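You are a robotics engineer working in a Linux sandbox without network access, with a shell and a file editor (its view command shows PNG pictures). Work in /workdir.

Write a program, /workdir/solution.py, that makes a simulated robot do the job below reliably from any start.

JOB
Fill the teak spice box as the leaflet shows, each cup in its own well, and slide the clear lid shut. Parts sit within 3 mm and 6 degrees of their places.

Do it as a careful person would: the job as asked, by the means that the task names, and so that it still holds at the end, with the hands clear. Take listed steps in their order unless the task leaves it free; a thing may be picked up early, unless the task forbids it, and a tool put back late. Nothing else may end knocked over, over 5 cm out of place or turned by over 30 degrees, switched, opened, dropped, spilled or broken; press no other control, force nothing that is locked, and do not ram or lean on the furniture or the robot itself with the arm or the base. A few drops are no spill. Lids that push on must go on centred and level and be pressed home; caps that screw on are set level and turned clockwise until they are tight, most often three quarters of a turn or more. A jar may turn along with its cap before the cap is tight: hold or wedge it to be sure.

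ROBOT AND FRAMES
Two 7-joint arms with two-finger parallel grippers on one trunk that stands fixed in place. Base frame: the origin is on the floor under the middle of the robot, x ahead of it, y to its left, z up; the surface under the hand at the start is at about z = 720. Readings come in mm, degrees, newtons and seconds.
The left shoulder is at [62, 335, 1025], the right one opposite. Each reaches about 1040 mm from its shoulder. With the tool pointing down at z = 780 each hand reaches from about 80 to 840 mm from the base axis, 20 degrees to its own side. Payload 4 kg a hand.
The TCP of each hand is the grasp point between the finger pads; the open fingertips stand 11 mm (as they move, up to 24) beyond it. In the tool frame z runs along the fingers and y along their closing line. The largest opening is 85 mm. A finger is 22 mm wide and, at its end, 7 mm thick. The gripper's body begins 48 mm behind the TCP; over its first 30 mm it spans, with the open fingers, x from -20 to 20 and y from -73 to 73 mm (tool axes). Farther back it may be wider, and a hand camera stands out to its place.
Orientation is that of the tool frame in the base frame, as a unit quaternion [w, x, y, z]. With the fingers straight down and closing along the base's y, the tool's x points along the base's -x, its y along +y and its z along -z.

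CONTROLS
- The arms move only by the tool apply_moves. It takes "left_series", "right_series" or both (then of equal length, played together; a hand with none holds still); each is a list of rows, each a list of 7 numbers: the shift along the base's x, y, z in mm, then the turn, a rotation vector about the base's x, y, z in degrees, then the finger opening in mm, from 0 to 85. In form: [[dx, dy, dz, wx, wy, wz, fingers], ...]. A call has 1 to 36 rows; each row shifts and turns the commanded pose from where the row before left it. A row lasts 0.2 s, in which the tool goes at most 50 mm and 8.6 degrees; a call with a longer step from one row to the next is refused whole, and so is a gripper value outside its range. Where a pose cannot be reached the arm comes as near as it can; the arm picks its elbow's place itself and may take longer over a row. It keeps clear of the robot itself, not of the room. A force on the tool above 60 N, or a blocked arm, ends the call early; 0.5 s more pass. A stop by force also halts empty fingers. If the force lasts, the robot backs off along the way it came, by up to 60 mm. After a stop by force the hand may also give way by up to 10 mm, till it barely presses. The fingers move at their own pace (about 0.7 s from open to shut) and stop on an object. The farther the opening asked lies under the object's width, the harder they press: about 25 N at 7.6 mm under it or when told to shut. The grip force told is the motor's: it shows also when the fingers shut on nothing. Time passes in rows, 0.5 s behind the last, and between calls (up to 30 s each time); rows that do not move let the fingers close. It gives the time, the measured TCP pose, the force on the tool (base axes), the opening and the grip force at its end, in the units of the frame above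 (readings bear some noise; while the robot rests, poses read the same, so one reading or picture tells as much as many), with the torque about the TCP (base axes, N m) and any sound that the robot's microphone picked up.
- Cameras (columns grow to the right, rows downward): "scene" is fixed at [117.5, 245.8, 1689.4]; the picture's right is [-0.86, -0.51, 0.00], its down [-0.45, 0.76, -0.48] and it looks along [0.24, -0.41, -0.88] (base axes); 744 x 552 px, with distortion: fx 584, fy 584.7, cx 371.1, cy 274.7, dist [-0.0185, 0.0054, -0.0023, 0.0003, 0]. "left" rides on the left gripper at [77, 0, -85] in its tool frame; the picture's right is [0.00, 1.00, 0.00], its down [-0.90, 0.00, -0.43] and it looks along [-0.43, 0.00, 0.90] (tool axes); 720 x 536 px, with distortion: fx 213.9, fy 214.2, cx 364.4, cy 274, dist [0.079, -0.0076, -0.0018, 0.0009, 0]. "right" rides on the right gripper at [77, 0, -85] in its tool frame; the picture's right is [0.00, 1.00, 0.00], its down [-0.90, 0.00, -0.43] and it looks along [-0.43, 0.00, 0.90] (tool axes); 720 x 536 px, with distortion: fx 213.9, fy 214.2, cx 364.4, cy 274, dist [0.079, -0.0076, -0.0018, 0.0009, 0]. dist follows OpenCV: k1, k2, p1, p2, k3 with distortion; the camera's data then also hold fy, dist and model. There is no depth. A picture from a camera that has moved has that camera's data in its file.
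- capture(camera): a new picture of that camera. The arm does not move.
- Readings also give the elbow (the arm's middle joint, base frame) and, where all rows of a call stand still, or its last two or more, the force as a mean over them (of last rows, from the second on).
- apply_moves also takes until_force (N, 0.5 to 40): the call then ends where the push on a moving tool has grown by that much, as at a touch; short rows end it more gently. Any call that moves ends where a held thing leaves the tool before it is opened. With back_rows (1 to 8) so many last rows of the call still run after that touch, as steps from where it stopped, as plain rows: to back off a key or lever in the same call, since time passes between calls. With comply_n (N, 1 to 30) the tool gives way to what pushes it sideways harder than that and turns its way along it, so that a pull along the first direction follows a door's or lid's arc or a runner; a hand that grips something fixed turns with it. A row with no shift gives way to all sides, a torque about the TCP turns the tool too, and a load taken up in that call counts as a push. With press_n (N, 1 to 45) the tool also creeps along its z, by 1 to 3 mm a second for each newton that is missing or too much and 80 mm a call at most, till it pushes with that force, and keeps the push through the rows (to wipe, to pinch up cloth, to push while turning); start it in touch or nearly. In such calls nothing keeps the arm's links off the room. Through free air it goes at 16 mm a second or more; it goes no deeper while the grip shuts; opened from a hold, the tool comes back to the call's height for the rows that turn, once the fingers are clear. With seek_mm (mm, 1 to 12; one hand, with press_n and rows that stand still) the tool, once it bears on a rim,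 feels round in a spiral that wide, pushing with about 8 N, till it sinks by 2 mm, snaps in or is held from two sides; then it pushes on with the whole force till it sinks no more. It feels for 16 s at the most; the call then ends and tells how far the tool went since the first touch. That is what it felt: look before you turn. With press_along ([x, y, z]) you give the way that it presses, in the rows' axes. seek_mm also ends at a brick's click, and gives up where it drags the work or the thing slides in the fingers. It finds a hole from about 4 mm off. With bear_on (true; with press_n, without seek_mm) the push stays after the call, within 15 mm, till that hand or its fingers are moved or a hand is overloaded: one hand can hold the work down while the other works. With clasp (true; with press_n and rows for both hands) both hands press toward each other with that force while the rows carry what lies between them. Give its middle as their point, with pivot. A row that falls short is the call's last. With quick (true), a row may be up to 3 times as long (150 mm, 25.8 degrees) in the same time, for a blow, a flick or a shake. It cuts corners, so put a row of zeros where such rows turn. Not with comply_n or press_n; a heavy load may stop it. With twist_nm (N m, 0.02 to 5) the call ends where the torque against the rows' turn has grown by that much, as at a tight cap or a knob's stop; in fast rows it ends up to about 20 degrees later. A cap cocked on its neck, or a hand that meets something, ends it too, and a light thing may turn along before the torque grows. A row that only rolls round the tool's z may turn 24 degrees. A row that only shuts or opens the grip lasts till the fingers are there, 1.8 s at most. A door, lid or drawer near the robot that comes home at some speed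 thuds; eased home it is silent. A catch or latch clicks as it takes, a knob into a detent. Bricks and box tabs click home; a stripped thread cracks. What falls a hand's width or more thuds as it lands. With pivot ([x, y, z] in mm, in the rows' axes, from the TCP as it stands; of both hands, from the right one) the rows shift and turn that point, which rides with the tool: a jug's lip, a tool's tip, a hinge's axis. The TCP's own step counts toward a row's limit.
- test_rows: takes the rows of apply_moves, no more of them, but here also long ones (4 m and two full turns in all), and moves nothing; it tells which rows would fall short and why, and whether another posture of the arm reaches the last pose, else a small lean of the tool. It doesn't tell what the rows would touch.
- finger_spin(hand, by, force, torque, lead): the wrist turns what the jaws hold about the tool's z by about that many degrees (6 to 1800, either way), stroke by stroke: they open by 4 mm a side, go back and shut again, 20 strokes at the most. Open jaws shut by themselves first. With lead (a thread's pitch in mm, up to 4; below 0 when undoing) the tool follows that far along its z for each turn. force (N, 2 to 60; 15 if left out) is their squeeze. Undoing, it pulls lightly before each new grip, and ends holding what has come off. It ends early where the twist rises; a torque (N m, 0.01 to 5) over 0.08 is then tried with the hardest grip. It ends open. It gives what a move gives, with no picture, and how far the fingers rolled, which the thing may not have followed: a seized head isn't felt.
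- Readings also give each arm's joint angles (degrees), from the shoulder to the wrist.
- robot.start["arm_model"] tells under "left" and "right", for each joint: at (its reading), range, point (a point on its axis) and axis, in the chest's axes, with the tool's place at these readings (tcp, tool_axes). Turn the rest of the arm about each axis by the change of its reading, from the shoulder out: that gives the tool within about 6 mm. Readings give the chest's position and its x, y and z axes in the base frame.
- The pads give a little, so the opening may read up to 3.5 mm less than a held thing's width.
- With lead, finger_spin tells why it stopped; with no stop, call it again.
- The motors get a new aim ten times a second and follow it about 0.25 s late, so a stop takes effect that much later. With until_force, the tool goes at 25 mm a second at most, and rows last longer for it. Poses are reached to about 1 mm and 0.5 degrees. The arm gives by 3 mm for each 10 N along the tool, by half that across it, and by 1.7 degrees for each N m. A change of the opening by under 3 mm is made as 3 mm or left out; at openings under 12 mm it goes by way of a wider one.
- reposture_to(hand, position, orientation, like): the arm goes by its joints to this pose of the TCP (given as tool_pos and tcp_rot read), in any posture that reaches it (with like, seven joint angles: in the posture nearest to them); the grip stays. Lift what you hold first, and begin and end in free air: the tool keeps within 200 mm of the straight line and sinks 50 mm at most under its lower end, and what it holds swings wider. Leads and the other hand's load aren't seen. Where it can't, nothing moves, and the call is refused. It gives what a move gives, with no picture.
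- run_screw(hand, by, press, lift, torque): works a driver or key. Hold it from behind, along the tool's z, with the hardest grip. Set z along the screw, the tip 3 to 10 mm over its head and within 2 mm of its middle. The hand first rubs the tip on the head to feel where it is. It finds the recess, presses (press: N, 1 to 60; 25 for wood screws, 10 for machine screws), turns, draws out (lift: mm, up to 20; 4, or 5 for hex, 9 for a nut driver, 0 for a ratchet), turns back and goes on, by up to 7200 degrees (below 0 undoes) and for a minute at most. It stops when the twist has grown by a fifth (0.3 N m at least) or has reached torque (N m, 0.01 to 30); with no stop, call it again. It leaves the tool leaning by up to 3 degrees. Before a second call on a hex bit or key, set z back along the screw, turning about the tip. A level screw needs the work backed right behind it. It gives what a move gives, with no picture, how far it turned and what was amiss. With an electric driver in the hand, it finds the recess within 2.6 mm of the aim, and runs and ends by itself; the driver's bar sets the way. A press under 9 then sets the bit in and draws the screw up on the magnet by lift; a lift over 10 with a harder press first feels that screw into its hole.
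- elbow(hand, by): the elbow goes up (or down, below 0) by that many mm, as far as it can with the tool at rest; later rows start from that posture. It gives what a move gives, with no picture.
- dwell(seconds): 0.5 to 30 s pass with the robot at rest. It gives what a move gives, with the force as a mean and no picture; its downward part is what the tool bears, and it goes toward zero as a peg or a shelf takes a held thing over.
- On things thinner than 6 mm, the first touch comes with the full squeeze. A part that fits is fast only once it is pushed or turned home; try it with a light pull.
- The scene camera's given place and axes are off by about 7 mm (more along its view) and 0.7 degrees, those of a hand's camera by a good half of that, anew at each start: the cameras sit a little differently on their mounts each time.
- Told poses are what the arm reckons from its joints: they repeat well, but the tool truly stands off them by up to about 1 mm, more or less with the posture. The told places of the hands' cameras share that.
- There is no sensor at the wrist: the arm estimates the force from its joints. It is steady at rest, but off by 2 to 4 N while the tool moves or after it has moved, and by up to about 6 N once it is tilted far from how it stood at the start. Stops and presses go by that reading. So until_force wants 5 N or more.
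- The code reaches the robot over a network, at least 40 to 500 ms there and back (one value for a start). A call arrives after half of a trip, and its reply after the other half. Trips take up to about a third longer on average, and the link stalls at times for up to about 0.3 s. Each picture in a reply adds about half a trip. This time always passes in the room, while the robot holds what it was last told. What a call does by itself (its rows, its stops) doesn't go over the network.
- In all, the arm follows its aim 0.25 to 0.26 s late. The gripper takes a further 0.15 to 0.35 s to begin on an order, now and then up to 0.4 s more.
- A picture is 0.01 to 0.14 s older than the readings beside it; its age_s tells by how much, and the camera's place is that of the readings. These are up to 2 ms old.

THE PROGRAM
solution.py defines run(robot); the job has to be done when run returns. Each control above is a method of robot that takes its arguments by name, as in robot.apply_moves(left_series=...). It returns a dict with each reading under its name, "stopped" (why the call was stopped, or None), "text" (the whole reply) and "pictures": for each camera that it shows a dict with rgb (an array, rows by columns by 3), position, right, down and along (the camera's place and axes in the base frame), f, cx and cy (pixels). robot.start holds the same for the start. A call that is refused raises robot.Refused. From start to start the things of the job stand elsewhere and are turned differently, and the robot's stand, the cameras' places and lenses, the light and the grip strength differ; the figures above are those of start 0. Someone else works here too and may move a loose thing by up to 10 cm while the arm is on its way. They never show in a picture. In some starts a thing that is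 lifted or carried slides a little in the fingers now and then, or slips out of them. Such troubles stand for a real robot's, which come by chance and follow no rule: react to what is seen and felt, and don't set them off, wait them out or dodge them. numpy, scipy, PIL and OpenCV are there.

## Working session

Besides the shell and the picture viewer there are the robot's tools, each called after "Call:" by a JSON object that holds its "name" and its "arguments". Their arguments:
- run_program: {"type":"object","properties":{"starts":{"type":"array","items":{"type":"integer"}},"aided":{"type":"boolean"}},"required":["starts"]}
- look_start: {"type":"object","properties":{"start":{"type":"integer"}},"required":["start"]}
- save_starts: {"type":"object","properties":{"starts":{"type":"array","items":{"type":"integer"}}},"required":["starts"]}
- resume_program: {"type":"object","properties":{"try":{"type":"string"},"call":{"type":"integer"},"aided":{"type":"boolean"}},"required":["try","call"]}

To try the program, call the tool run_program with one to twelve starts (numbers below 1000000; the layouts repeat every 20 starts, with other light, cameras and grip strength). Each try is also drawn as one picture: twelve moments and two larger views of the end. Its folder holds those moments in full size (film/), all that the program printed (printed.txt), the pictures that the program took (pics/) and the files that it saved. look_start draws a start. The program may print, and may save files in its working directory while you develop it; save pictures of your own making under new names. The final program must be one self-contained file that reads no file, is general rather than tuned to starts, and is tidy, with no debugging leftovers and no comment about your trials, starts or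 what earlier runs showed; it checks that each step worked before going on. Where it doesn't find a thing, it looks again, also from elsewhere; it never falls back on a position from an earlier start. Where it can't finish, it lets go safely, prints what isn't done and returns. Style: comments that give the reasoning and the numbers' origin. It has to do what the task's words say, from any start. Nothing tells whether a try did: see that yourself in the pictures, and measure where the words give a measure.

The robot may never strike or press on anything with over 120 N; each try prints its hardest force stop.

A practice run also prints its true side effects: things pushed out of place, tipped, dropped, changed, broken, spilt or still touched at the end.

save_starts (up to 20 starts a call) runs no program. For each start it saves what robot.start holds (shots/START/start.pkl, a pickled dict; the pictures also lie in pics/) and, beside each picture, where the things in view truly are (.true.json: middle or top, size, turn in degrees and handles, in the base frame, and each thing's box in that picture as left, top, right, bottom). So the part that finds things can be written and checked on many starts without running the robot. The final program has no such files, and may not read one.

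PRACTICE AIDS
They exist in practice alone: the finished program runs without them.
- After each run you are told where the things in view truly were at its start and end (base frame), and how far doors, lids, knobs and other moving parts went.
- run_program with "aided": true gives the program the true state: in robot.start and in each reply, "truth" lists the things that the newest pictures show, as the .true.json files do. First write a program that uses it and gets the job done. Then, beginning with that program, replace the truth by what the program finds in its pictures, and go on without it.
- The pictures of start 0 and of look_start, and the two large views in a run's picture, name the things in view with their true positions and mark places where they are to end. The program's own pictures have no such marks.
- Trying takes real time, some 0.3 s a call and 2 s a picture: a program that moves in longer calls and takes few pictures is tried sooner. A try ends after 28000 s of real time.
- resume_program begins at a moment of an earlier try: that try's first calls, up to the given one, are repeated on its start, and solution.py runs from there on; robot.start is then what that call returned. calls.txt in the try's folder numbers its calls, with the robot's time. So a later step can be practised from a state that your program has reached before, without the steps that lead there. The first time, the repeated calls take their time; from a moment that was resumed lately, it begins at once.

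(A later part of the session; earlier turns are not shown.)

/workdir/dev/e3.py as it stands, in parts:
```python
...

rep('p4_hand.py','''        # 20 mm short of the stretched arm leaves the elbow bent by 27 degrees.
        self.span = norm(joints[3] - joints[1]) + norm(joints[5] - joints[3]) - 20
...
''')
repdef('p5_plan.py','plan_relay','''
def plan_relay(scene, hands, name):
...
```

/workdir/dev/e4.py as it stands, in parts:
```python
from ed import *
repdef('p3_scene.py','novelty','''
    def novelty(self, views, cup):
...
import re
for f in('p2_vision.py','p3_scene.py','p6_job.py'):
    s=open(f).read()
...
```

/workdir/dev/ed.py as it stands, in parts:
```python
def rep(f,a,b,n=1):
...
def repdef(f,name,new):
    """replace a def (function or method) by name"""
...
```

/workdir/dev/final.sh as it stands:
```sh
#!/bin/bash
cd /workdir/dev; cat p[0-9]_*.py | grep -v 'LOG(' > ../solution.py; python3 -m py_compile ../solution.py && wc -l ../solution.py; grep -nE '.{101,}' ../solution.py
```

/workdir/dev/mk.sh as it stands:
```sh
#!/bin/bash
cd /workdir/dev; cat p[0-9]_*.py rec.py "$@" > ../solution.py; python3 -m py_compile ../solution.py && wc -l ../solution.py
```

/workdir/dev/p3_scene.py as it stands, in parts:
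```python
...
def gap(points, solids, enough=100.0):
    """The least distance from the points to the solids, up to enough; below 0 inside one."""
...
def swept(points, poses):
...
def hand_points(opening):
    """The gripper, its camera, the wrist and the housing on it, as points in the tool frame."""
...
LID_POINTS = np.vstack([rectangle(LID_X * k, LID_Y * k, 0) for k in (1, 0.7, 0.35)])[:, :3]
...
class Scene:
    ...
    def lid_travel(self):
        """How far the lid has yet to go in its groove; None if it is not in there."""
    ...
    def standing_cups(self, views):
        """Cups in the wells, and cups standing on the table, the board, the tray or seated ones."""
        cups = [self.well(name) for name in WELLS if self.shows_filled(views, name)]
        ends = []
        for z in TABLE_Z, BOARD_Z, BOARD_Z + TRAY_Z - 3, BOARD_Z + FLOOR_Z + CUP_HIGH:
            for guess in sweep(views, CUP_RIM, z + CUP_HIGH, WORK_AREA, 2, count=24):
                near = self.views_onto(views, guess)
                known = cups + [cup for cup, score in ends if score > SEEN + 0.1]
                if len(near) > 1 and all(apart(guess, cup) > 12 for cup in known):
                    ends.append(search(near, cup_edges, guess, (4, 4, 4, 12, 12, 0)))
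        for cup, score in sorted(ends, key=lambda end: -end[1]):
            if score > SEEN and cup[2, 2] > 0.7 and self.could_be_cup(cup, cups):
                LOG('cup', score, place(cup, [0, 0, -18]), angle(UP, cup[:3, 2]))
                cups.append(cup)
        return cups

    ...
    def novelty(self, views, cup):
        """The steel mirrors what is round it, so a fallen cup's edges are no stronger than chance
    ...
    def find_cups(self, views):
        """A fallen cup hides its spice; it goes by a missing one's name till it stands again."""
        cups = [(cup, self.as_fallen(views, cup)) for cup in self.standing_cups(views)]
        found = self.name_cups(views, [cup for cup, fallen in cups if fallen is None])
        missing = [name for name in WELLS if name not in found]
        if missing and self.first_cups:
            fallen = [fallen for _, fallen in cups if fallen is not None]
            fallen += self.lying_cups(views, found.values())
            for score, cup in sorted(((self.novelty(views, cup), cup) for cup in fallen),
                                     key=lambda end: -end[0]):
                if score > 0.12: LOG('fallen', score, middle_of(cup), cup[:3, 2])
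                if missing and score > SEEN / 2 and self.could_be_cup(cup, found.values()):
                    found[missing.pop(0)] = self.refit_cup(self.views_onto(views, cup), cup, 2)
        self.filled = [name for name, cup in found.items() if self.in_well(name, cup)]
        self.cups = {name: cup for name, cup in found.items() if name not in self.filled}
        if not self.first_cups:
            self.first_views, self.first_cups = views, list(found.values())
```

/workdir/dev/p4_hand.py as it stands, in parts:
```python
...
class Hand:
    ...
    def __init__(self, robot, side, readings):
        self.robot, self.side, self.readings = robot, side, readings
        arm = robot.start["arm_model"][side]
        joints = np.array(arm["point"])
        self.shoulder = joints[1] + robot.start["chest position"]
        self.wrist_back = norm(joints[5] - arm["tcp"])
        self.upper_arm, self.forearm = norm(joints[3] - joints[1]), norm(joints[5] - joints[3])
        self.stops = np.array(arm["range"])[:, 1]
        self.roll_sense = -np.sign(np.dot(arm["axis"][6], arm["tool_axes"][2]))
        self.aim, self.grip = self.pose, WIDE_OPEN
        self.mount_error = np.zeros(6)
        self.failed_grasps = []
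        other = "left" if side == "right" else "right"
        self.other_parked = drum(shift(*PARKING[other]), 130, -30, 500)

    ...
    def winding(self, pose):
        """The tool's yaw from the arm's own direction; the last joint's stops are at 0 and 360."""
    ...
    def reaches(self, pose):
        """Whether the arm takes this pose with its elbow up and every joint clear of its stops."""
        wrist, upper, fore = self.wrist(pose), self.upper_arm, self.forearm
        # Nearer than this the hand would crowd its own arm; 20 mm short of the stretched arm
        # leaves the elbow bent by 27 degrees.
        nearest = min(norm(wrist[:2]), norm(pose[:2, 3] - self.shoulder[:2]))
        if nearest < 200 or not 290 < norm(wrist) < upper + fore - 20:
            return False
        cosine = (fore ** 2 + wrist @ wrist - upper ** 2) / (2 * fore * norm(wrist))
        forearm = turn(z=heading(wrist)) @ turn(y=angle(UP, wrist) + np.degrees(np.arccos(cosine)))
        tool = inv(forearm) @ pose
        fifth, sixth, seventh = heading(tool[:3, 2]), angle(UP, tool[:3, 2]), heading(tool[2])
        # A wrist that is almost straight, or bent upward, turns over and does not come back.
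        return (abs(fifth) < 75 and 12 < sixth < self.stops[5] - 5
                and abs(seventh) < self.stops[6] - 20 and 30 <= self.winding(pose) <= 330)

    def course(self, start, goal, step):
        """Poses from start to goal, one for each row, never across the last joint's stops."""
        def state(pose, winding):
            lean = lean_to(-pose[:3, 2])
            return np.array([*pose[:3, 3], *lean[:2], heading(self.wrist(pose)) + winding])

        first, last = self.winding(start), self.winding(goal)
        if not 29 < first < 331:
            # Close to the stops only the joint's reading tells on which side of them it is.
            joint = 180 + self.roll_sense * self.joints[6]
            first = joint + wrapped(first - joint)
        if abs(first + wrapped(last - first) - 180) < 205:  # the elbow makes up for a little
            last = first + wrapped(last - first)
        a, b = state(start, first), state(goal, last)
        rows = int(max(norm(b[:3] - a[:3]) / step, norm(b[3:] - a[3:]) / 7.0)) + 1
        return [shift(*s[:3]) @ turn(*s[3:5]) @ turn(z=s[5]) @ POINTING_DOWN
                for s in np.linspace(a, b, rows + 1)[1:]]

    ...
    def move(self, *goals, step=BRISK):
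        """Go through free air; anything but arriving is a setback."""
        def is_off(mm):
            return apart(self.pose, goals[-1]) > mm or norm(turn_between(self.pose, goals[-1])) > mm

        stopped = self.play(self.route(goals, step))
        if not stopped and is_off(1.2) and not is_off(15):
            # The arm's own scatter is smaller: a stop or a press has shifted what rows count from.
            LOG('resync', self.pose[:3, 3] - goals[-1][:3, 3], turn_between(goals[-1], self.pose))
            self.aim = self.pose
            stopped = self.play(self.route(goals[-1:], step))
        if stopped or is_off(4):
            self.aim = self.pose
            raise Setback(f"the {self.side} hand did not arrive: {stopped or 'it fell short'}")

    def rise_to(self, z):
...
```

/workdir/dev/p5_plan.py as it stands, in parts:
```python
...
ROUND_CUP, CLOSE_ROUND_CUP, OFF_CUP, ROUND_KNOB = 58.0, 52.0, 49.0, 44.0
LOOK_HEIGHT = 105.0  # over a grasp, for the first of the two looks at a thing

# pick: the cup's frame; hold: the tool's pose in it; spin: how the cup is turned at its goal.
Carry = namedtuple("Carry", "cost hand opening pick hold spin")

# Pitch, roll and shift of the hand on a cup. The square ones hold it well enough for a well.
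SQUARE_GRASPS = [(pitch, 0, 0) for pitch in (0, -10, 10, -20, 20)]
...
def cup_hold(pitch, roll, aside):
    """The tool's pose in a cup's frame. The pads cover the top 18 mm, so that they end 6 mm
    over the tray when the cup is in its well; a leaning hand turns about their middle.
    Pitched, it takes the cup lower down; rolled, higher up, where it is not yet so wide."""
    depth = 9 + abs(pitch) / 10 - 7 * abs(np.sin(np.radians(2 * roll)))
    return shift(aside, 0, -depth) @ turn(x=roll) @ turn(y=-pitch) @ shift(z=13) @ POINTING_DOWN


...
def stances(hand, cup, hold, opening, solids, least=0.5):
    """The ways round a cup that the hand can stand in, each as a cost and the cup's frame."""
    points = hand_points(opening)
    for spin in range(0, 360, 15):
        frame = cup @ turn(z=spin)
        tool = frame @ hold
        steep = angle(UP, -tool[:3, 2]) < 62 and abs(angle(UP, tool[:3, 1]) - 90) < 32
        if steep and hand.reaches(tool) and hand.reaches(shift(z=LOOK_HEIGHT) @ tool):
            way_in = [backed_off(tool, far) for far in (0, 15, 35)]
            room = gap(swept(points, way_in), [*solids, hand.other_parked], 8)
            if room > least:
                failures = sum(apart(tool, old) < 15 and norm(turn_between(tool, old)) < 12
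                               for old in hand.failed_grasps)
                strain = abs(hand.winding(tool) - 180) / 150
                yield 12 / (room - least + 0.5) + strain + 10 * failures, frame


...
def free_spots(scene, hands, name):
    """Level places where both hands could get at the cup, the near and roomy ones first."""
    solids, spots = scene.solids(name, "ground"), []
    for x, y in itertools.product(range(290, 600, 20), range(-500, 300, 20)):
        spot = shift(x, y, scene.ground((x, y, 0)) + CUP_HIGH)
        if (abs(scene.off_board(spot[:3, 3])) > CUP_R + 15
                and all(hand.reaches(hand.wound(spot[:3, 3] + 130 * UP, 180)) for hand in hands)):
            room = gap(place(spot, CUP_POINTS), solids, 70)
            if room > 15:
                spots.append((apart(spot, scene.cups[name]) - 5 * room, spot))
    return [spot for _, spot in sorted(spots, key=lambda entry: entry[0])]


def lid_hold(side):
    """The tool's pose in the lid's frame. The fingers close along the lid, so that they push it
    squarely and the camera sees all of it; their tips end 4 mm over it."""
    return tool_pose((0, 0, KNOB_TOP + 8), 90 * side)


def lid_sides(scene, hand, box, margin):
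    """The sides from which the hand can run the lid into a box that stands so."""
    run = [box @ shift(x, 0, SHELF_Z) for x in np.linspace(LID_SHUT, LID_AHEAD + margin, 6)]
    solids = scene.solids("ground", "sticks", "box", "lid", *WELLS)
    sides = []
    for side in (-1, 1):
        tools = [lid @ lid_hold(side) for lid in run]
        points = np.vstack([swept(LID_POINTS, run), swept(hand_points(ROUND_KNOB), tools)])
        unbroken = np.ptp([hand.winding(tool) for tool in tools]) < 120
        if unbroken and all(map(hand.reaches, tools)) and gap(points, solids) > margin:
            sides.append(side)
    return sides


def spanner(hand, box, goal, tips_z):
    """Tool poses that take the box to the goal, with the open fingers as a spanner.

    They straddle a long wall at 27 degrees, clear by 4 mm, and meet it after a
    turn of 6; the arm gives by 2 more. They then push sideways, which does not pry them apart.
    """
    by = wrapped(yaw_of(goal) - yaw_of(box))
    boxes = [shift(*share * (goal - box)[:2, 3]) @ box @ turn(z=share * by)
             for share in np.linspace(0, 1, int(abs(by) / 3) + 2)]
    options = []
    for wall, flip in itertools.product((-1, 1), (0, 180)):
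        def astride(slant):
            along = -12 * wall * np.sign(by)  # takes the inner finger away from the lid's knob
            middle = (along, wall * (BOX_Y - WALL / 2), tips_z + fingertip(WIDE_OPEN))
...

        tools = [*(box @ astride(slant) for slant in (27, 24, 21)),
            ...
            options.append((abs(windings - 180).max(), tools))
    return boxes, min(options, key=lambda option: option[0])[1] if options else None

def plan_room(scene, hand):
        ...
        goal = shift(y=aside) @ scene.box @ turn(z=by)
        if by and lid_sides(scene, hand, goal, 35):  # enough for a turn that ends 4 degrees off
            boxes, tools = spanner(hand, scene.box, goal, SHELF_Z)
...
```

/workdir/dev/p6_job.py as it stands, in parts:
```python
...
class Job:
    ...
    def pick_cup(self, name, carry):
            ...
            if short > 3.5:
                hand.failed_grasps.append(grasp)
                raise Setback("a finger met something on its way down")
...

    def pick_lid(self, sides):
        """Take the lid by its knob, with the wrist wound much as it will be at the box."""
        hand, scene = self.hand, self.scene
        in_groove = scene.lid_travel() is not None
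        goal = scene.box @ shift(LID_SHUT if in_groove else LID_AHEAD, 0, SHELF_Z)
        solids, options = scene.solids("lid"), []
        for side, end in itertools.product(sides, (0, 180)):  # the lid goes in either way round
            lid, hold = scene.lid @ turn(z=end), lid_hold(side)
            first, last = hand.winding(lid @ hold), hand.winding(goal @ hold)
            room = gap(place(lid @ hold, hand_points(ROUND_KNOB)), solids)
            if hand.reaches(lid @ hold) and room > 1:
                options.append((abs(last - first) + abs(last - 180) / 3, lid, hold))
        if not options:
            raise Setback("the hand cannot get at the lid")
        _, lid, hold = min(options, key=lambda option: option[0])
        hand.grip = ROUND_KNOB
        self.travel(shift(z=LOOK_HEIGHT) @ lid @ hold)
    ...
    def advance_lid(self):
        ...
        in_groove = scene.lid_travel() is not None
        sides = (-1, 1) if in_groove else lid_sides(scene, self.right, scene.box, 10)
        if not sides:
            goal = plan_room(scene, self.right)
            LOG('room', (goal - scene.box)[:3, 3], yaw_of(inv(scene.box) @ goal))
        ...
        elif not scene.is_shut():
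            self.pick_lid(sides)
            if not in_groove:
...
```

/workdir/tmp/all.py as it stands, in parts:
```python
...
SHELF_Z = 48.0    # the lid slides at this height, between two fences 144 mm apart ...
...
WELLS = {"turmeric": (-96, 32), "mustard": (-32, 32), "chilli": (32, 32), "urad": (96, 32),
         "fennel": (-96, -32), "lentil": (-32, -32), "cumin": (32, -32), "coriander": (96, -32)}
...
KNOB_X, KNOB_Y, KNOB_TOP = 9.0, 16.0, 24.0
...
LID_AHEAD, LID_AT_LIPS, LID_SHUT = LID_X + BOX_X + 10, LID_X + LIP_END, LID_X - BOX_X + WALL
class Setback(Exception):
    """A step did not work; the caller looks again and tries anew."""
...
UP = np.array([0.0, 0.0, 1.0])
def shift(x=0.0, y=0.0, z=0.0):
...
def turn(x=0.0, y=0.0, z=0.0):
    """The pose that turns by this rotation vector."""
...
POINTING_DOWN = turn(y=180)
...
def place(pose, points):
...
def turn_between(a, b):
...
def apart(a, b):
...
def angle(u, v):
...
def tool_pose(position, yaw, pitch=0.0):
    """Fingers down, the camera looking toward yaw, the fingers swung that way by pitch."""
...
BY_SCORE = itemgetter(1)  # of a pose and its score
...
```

```bash
cd /workdir/dev; cat > /tmp/e.py <<'E'
import sys; sys.path.insert(0,'/workdir/dev')
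from ed import *
rep('p4_hand.py','''        # A wrist that is almost straight, or bent upward, turns over and does not come back.
        return (abs(fifth) < 75 and 12 < sixth < self.stops[5] - 5
''','''        # A wrist that is bent the other way has turned over, and does not come back from that.
        return (abs(fifth) < 75 and sixth < self.stops[5] - 5
''')
repdef('p5_plan.py','lid_hold','''
def lid_hold(side, pitch=0):
    """The tool's pose in the lid's frame. The fingers close along the lid, so that they push it
    squarely and the camera sees all of it; their tips end 3 mm over it."""
    return tool_pose((0, 0, KNOB_TOP - 5), 90 * side, pitch) @ shift(z=-PAD_MIDDLE)
''')
repdef('p5_plan.py','lid_sides','''
def lid_holds(scene, hand, box, margin=10, pitches=(0,)):
    """The holds with which the hand can run the lid into a box that stands so."""
    run = [box @ shift(x, 0, SHELF_Z) for x in np.linspace(LID_SHUT, LID_AHEAD + margin, 6)]
    solids = scene.solids("ground", "sticks", "box", "lid", *WELLS)
    holds = []
    for hold in itertools.starmap(lid_hold, itertools.product((-1, 1), pitches)):
        tools = [lid @ hold for lid in run]
        points = np.vstack([swept(LID_POINTS, run), swept(hand_points(ROUND_KNOB), tools)])
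        unbroken = np.ptp([hand.winding(tool) for tool in tools]) < 120
        if unbroken and all(map(hand.reaches, tools)) and gap(points, solids) > margin:
            holds.append(hold)
    return holds
''')
rep('p5_plan.py','lid_sides(scene, hand, goal, 35)','lid_holds(scene, hand, goal, 35)')
rep('p5_plan.py','''    return shift(aside, 0, -depth) @ turn(x=roll) @ turn(y=-pitch) @ shift(z=13) @ POINTING_DOWN''','''    pads = shift(aside, 0, -depth) @ turn(x=roll) @ turn(y=-pitch) @ POINTING_DOWN
    return pads @ shift(z=-PAD_MIDDLE)''')
rep('p5_plan.py','''LOOK_HEIGHT = 105.0  # over a grasp, for the first of the two looks at a thing
''','''LOOK_HEIGHT = 105.0  # over a grasp, for the first of the two looks at a thing
PAD_MIDDLE = 13.0    # beyond the TCP: the middle of the part of the pads that holds a thing
''')
rep('p6_job.py','''        sides = (-1, 1) if in_groove else lid_sides(scene, self.right, scene.box, 10)
        if not sides:
''','''        if not in_groove and not lid_holds(scene, self.right, scene.box):
''')
rep('p6_job.py','self.pick_lid(sides)','self.pick_lid(*plan_lid_grasp(scene, self.right))')
rep('p6_job.py','''    def pick_lid(self, sides):
        """Take the lid by its knob, with the wrist wound much as it will be at the box."""
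        hand, scene = self.hand, self.scene
        in_groove = scene.lid_travel() is not None
        goal = scene.box @ shift(LID_SHUT if in_groove else LID_AHEAD, 0, SHELF_Z)
        solids, options = scene.solids("lid"), []
        for side, end in itertools.product(sides, (0, 180)):  # the lid goes in either way round
            lid, hold = scene.lid @ turn(z=end), lid_hold(side)
            first, last = hand.winding(lid @ hold), hand.winding(goal @ hold)
            room = gap(place(lid @ hold, hand_points(ROUND_KNOB)), solids)
            if hand.reaches(lid @ hold) and room > 1:
                options.append((abs(last - first) + abs(last - 180) / 3, lid, hold))
        if not options:
            raise Setback("the hand cannot get at the lid")
        _, lid, hold = min(options, key=lambda option: option[0])
''','''    def pick_lid(self, lid, hold):
        """Take the lid by its knob. A loose one is looked at twice on the way down."""
        hand, scene = self.hand, self.scene
        in_groove = scene.lid_travel() is not None
''')
rep('p5_plan.py','''def spanner(hand''','''def plan_lid_grasp(scene, hand):
    """The lid's frame and a hold with the wrist wound much as it will be at the box.

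    The hand pitches only where it has to, as at a lid that lies close to its shoulder.
    """
    if scene.lid_travel() is None:
        holds, x = lid_holds(scene, hand, scene.box, pitches=(0, -12, 12, -24, 24)), LID_AHEAD
    else:
        holds, x = [lid_hold(side) for side in (-1, 1)], LID_SHUT
    goal, solids, options = scene.box @ shift(x, 0, SHELF_Z), scene.solids("lid"), []
    for hold, end in itertools.product(holds, (0, 180)):  # the lid goes in either way round
        lid = scene.lid @ turn(z=end)
        tool = lid @ hold
        if hand.reaches(tool) and gap(place(tool, hand_points(ROUND_KNOB)), solids) > 1:
            first, last = hand.winding(tool), hand.winding(goal @ hold)
            cost = abs(last - first) / 30 + abs(last - 180) / 90 + angle(UP, -hold[:3, 2]) / 4
            options.append((cost + hand.misgivings(tool), lid, hold))
    if not options:
        raise Setback("the hand cannot get at the lid")
    return min(options, key=BY_COST)[1:]


def spanner(hand''')
rep('p5_plan.py','''                failures = sum(apart(tool, old) < 15 and norm(turn_between(tool, old)) < 12
                               for old in hand.failed_grasps)
''','')
rep('p5_plan.py','+ strain + 10 * failures, frame','+ strain + hand.misgivings(tool), frame')
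rep('p4_hand.py','self.failed_grasps = []','self.failures = []  # poses that it did not get to, or where a grasp went wrong')
rep('p6_job.py','hand.failed_grasps.append','hand.failures.append',2)
rep('p4_hand.py','''    def course(self''','''    def misgivings(self, pose):
        """A cost for being at or under a pose that has failed, so that the next plan differs."""
        return sum(2 + 6 * np.exp(-(norm(turn_between(pose, old)) / 25) ** 2)
                   for old in self.failures if norm((pose - old)[:2, 3]) < 20)

    def course(self''')
rep('p4_hand.py','''        if stopped or is_off(4):
            self.aim = self.pose
            raise Setback(f"the {self.side} hand did not arrive: {stopped or 'it fell short'}")
''','''        if stopped:
            raise Setback(f"the {self.side} hand was {stopped.split(';')[0]}")
        if is_off(4):
            self.aim = self.pose
            self.failures.append(goals[-1])
            raise Setback(f"the {self.side} hand fell short")
''')
rep('p4_hand.py','''raise Setback(f"the {self.side} hand was {stopped.split(';')[0]}")''','''raise Setback(f"the {self.side} hand did not arrive: {stopped}")''')
rep('p5_plan.py','key=lambda option: option[0]','key=BY_COST',2)
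rep('p5_plan.py','key=lambda entry: entry[0]','key=BY_COST')
rep('p5_plan.py','''Carry = namedtuple("Carry", "cost hand opening pick hold spin")
''','''Carry = namedtuple("Carry", "cost hand opening pick hold spin")
BY_COST = itemgetter(0)
''')
rep('p3_scene.py','sorted(ends, key=lambda end: -end[1])','sorted(ends, key=BY_SCORE, reverse=True)')
rep('p3_scene.py','''            for score, cup in sorted(((self.novelty(views, cup), cup) for cup in fallen),
                                     key=lambda end: -end[0]):
''','''            ends = [(cup, self.novelty(views, cup)) for cup in fallen]
            for cup, score in sorted(ends, key=BY_SCORE, reverse=True):
''')
E
python3 /tmp/e.py; cat > x_pitch.py <<'E'

# dev only: force pitched holds on the lid
_holds = lid_holds
def lid_holds(scene, hand, box, margin=10, pitches=(0,)):
    import os
    k = int(os.getcwd().rstrip('/').split('start')[-1]) % 4
    if len(pitches) > 1: pitches = [(12, -12), (24, -24), (-24,), (24,)][k]
    return _holds(scene, hand, box, margin, pitches)
E
./mk.sh x_pitch.py
```

```text
1824 ../solution.py
```

Call:
{"name": "run_program", "arguments": {"starts": [205,126,139,124], "aided": true}}

```text
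start 205: the program ran to its end; ended at 557 s after 246 calls; force stops 0; side effects: none; picture: runs/024_start205/film.png
truly, at the start (base frame, mm): teak spice box middle [449.0, -90.0, 759.0], turned -89.0 degrees; turmeric cup middle [285.0, 95.0, 738.0], turned 23.0 degrees; mustard cup middle [439.0, 187.0, 747.0], turned 18.0 degrees; chilli cup middle [283.0, 202.0, 738.0], turned 49.0 degrees; urad cup middle [570.0, -103.0, 744.0], turned 8.0 degrees; fennel cup middle [371.0, 256.0, 747.0], turned -89.0 degrees; lentil cup middle [272.0, -77.0, 738.0], turned -171.0 degrees; cumin cup middle [516.0, 183.0, 747.0], turned -89.0 degrees; coriander cup middle [443.0, 257.0, 747.0], turned -89.0 degrees; clear sliding lid middle [380.0, -417.0, 747.0], turned 70.0 degrees; spice box board middle [449.0, -125.0, 728.0], turned -89.0 degrees; spice box leaflet middle [781.0, -264.0, 853.0], turned -96.0 degrees
truly, at the end (base frame, mm): teak spice box middle [448.0, -90.0, 759.0], turned -89.0 degrees; turmeric cup middle [479.0, 7.0, 755.0], turned 9.0 degrees; mustard cup middle [480.0, -57.0, 755.0], turned 18.0 degrees; chilli cup middle [481.0, -121.0, 755.0], turned 4.0 degrees; urad cup middle [481.0, -185.0, 755.0], turned 25.0 degrees; fennel cup middle [414.0, 5.0, 755.0], turned -124.0 degrees; lentil cup middle [415.0, -58.0, 755.0], turned -141.0 degrees; cumin cup middle [416.0, -123.0, 755.0], turned -103.0 degrees; coriander cup middle [417.0, -186.0, 755.0], turned -133.0 degrees; clear sliding lid middle [447.0, -94.0, 789.0], turned 91.0 degrees; small teal t-shirt middle [488.0, -907.0, 755.0], its own corners (two of the hem, then the upper outer ends) [[414.0, -905.0, 722.0], [479.0, -900.0, 721.0], [544.0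, -995.0, 721.0], [429.0, -824.0, 721.0]], the middle of its top edge [579.0, -925.0, 722.0], 21% lying open
Setback: the left hand did not arrive: stopped in row 12 (left hand): the held thing left the tool; the commanded pose is now the measured one. Looking again.
All eight cups are in their wells and the lid is shut.

start 126: the program ran to its end; ended at 1723 s after 639 calls; force stops 0; side effects: none; picture: runs/024_start126/film.png
truly, at the start (base frame, mm): teak spice box middle [391.0, -200.0, 759.0], turned -93.0 degrees; turmeric cup middle [302.0, 14.0, 747.0], turned -21.0 degrees; mustard cup middle [471.0, 180.0, 745.0], turned 167.0 degrees; chilli cup middle [403.0, 72.0, 747.0], turned -93.0 degrees; urad cup middle [528.0, -304.0, 738.0], turned -1.0 degrees; fennel cup middle [300.0, 89.0, 747.0], turned -33.0 degrees; lentil cup middle [221.0, -123.0, 738.0], turned -166.0 degrees; cumin cup middle [470.0, 92.0, 747.0], turned 59.0 degrees; coriander cup middle [392.0, 135.0, 747.0], turned -169.0 degrees; clear sliding lid middle [326.0, -488.0, 746.0], turned -9.0 degrees; spice box leaflet middle [746.0, -221.0, 853.0], turned -91.0 degrees; spice box board middle [389.0, -235.0, 728.0], turned -93.0 degrees
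truly, at the end (base frame, mm): teak spice box middle [391.0, -200.0, 759.0], turned -93.0 degrees; turmeric cup middle [428.0, -105.0, 755.0], turned -38.0 degrees; mustard cup middle [423.0, -169.0, 755.0], turned 136.0 degrees; chilli cup middle [421.0, -233.0, 755.0], turned -124.0 degrees; urad cup middle [418.0, -297.0, 755.0], turned 26.0 degrees; fennel cup middle [364.0, -102.0, 755.0], turned -51.0 degrees; lentil cup middle [360.0, -167.0, 755.0], turned -152.0 degrees; cumin cup middle [357.0, -230.0, 755.0], turned 42.0 degrees; coriander cup middle [354.0, -294.0, 755.0], turned 174.0 degrees; clear sliding lid middle [326.0, -488.0, 746.0], turned -9.0 degrees; spice box board middle [389.0, -235.0, 728.0], turned -93.0 degrees
Setback: the left hand did not arrive: stopped in row 8 (left hand): the held thing left the tool; the commanded pose is now the measured one. Looking again.
Setback: the right hand did not arrive: stopped in row 5 (right hand): the held thing left the tool; the commanded pose is now the measured one. Looking again.
Setback: the hand cannot get at the lid. Looking again.
Setback: the hand cannot get at the lid. Looking again.
Setback: the hand cannot get at the lid. Looking again.
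Setback: the hand cannot get at the lid. Looking again.
Setback: the hand cannot get at the lid. Looking again.
Setback: the hand cannot get at the lid. Looking again.
Setback: the hand cannot get at the lid. Looking again.
Setback: the hand cannot get at the lid. Looking again.
Setback: the hand cannot get at the lid. Looking again.
Setback: the hand cannot get at the lid. Looking again.
Setback: the hand cannot get at the lid. Looking again.
Setback: the hand cannot get at the lid. Looking again.
Not done: the lid is not shut.

start 139: the program ran to its end; ended at 769 s after 368 calls; force stops 0; side effects: none; picture: runs/024_start139/film.png
truly, at the start (base frame, mm): teak spice box middle [421.0, -153.0, 759.0], turned -97.0 degrees; turmeric cup middle [273.0, -10.0, 738.0], turned -147.0 degrees; mustard cup middle [588.0, 197.0, 743.0], turned -22.0 degrees; chilli cup middle [466.0, 198.0, 747.0], turned -105.0 degrees; urad cup middle [555.0, -175.0, 738.0], turned 71.0 degrees; fennel cup middle [373.0, 243.0, 743.0], turned -3.0 degrees; lentil cup middle [388.0, 41.0, 747.0], turned -132.0 degrees; cumin cup middle [546.0, 103.0, 747.0], turned -26.0 degrees; coriander cup middle [302.0, 137.0, 738.0], turned -96.0 degrees; clear sliding lid middle [386.0, -458.0, 749.0], turned -97.0 degrees; spice box board middle [417.0, -188.0, 728.0], turned -97.0 degrees; spice box leaflet middle [737.0, -198.0, 853.0], turned -103.0 degrees
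truly, at the end (base frame, mm): teak spice box middle [421.0, -150.0, 759.0], turned -97.0 degrees; turmeric cup middle [465.0, -58.0, 755.0], turned -118.0 degrees; mustard cup middle [457.0, -123.0, 755.0], turned -61.0 degrees; chilli cup middle [448.0, -186.0, 755.0], turned -127.0 degrees; urad cup middle [440.0, -250.0, 755.0], turned 80.0 degrees; fennel cup middle [401.0, -52.0, 755.0], turned -54.0 degrees; lentil cup middle [393.0, -115.0, 755.0], turned -109.0 degrees; cumin cup middle [385.0, -178.0, 755.0], turned -49.0 degrees; coriander cup middle [377.0, -242.0, 755.0], turned -130.0 degrees; clear sliding lid middle [420.0, -155.0, 789.0], turned -97.0 degrees; small teal t-shirt middle [351.0, -946.0, 755.0], its own corners (two of the hem, then the upper outer ends) [[278.0, -933.0, 722.0], [343.0, -937.0, 721.0], [394.0, -1041.0, 721.0], [304.0, -855.0, 721.0]], the middle of its top edge [439.0, -976.0, 722.0], 21% lying open
Setback: the right hand did not arrive: stopped in row 8 (right hand): the held thing left the tool; the commanded pose is now the measured one. Looking again.
Setback: the cup is not where it was. Looking again.
Setback: the left hand did not arrive: stopped in row 4 (left hand): the held thing left the tool; the commanded pose is now the measured one. Looking again.
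All eight cups are in their wells and the lid is shut.

start 124: the program ran to its end; ended at 468 s after 242 calls; force stops 0; side effects: none; picture: runs/024_start124/film.png
truly, at the start (base frame, mm): teak spice box middle [409.0, -286.0, 759.0], turned 173.0 degrees; turmeric cup middle [270.0, 15.0, 738.0], turned -35.0 degrees; mustard cup middle [544.0, 88.0, 747.0], turned 173.0 degrees; chilli cup middle [475.0, 7.0, 747.0], turned -138.0 degrees; urad cup middle [593.0, -131.0, 738.0], turned -70.0 degrees; fennel cup middle [375.0, -6.0, 747.0], turned 174.0 degrees; lentil cup middle [336.0, -97.0, 747.0], turned 171.0 degrees; cumin cup middle [567.0, 5.0, 743.0], turned -159.0 degrees; coriander cup middle [338.0, 86.0, 747.0], turned 20.0 degrees; clear sliding lid middle [331.0, -602.0, 747.0], turned -74.0 degrees; spice box board middle [424.0, -298.0, 728.0], turned -93.0 degrees; spice box leaflet middle [781.0, -195.0, 853.0], turned -80.0 degrees
truly, at the end (base frame, mm): teak spice box middle [410.0, -287.0, 759.0], turned 172.0 degrees; turmeric cup middle [501.0, -333.0, 755.0], turned -48.0 degrees; mustard cup middle [436.0, -324.0, 755.0], turned 132.0 degrees; chilli cup middle [373.0, -314.0, 755.0], turned -121.0 degrees; urad cup middle [309.0, -305.0, 755.0], turned -100.0 degrees; fennel cup middle [510.0, -270.0, 755.0], turned 155.0 degrees; lentil cup middle [447.0, -261.0, 755.0], turned 148.0 degrees; cumin cup middle [382.0, -251.0, 755.0], turned -134.0 degrees; coriander cup middle [319.0, -241.0, 755.0], turned 7.0 degrees; clear sliding lid middle [405.0, -286.0, 789.0], turned 172.0 degrees; spice box board middle [423.0, -298.0, 728.0], turned -93.0 degrees
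All eight cups are in their wells and the lid is shut.
```

```bash
cd /workdir/dev && ./final.sh; wc /workdir/solution.py; ls /workdir /workdir/dev; free -m
```

```text
1754 ../solution.py
 1754 11356 86062 /workdir/solution.py
/workdir:
__pycache__
dev
pics
runs
shots
solution.py
start0
tmp

/workdir/dev:
c1.py
calls.py
check.py
crop.py
e1.py
e2.py
e3.py
e4.py
e5.py
e6.py
ed.py
final.sh
gather.py
held.py
m1.py
m2.py
m3.py
mk.sh
off.py
p1_core.py
p2_vision.py
p3_scene.py
p4_hand.py
p5_plan.py
p6_job.py
rec.py
replay.py
t1.py
t10.py
t11.py
t12.py
t13.py
t14.py
t15.py
t16.py
t17.py
t18.py
t19.py
t2.py
t20.py
t21.py
t22.py
t23.py
t24.py
t25.py
t26.py
t27.py
t28.py
t29.py
t3.py
t30.py
t31.py
t32.py
t33.py
t34.py
t35.py
t36.py
t37.py
t38.py
t39.py
t4.py
t40.py
t41.py
t42.py
t43.py
t44.py
t45.py
t46.py
t47.py
t48.py
t5.py
t6.py
t7.py
t8.py
t9.py
view.py
vis0.py
x1.py
x2.py
x3.py
x4.py
x5.py
x_drop.py
x_lid.py
x_pitch.py
x_sab.py
x_unw.py
x_unw2.py
xlib.py
               total        used        free      shared  buff/cache   available
Mem:            3984         329        3704          13         149        3655
Swap:              0           0           0
```

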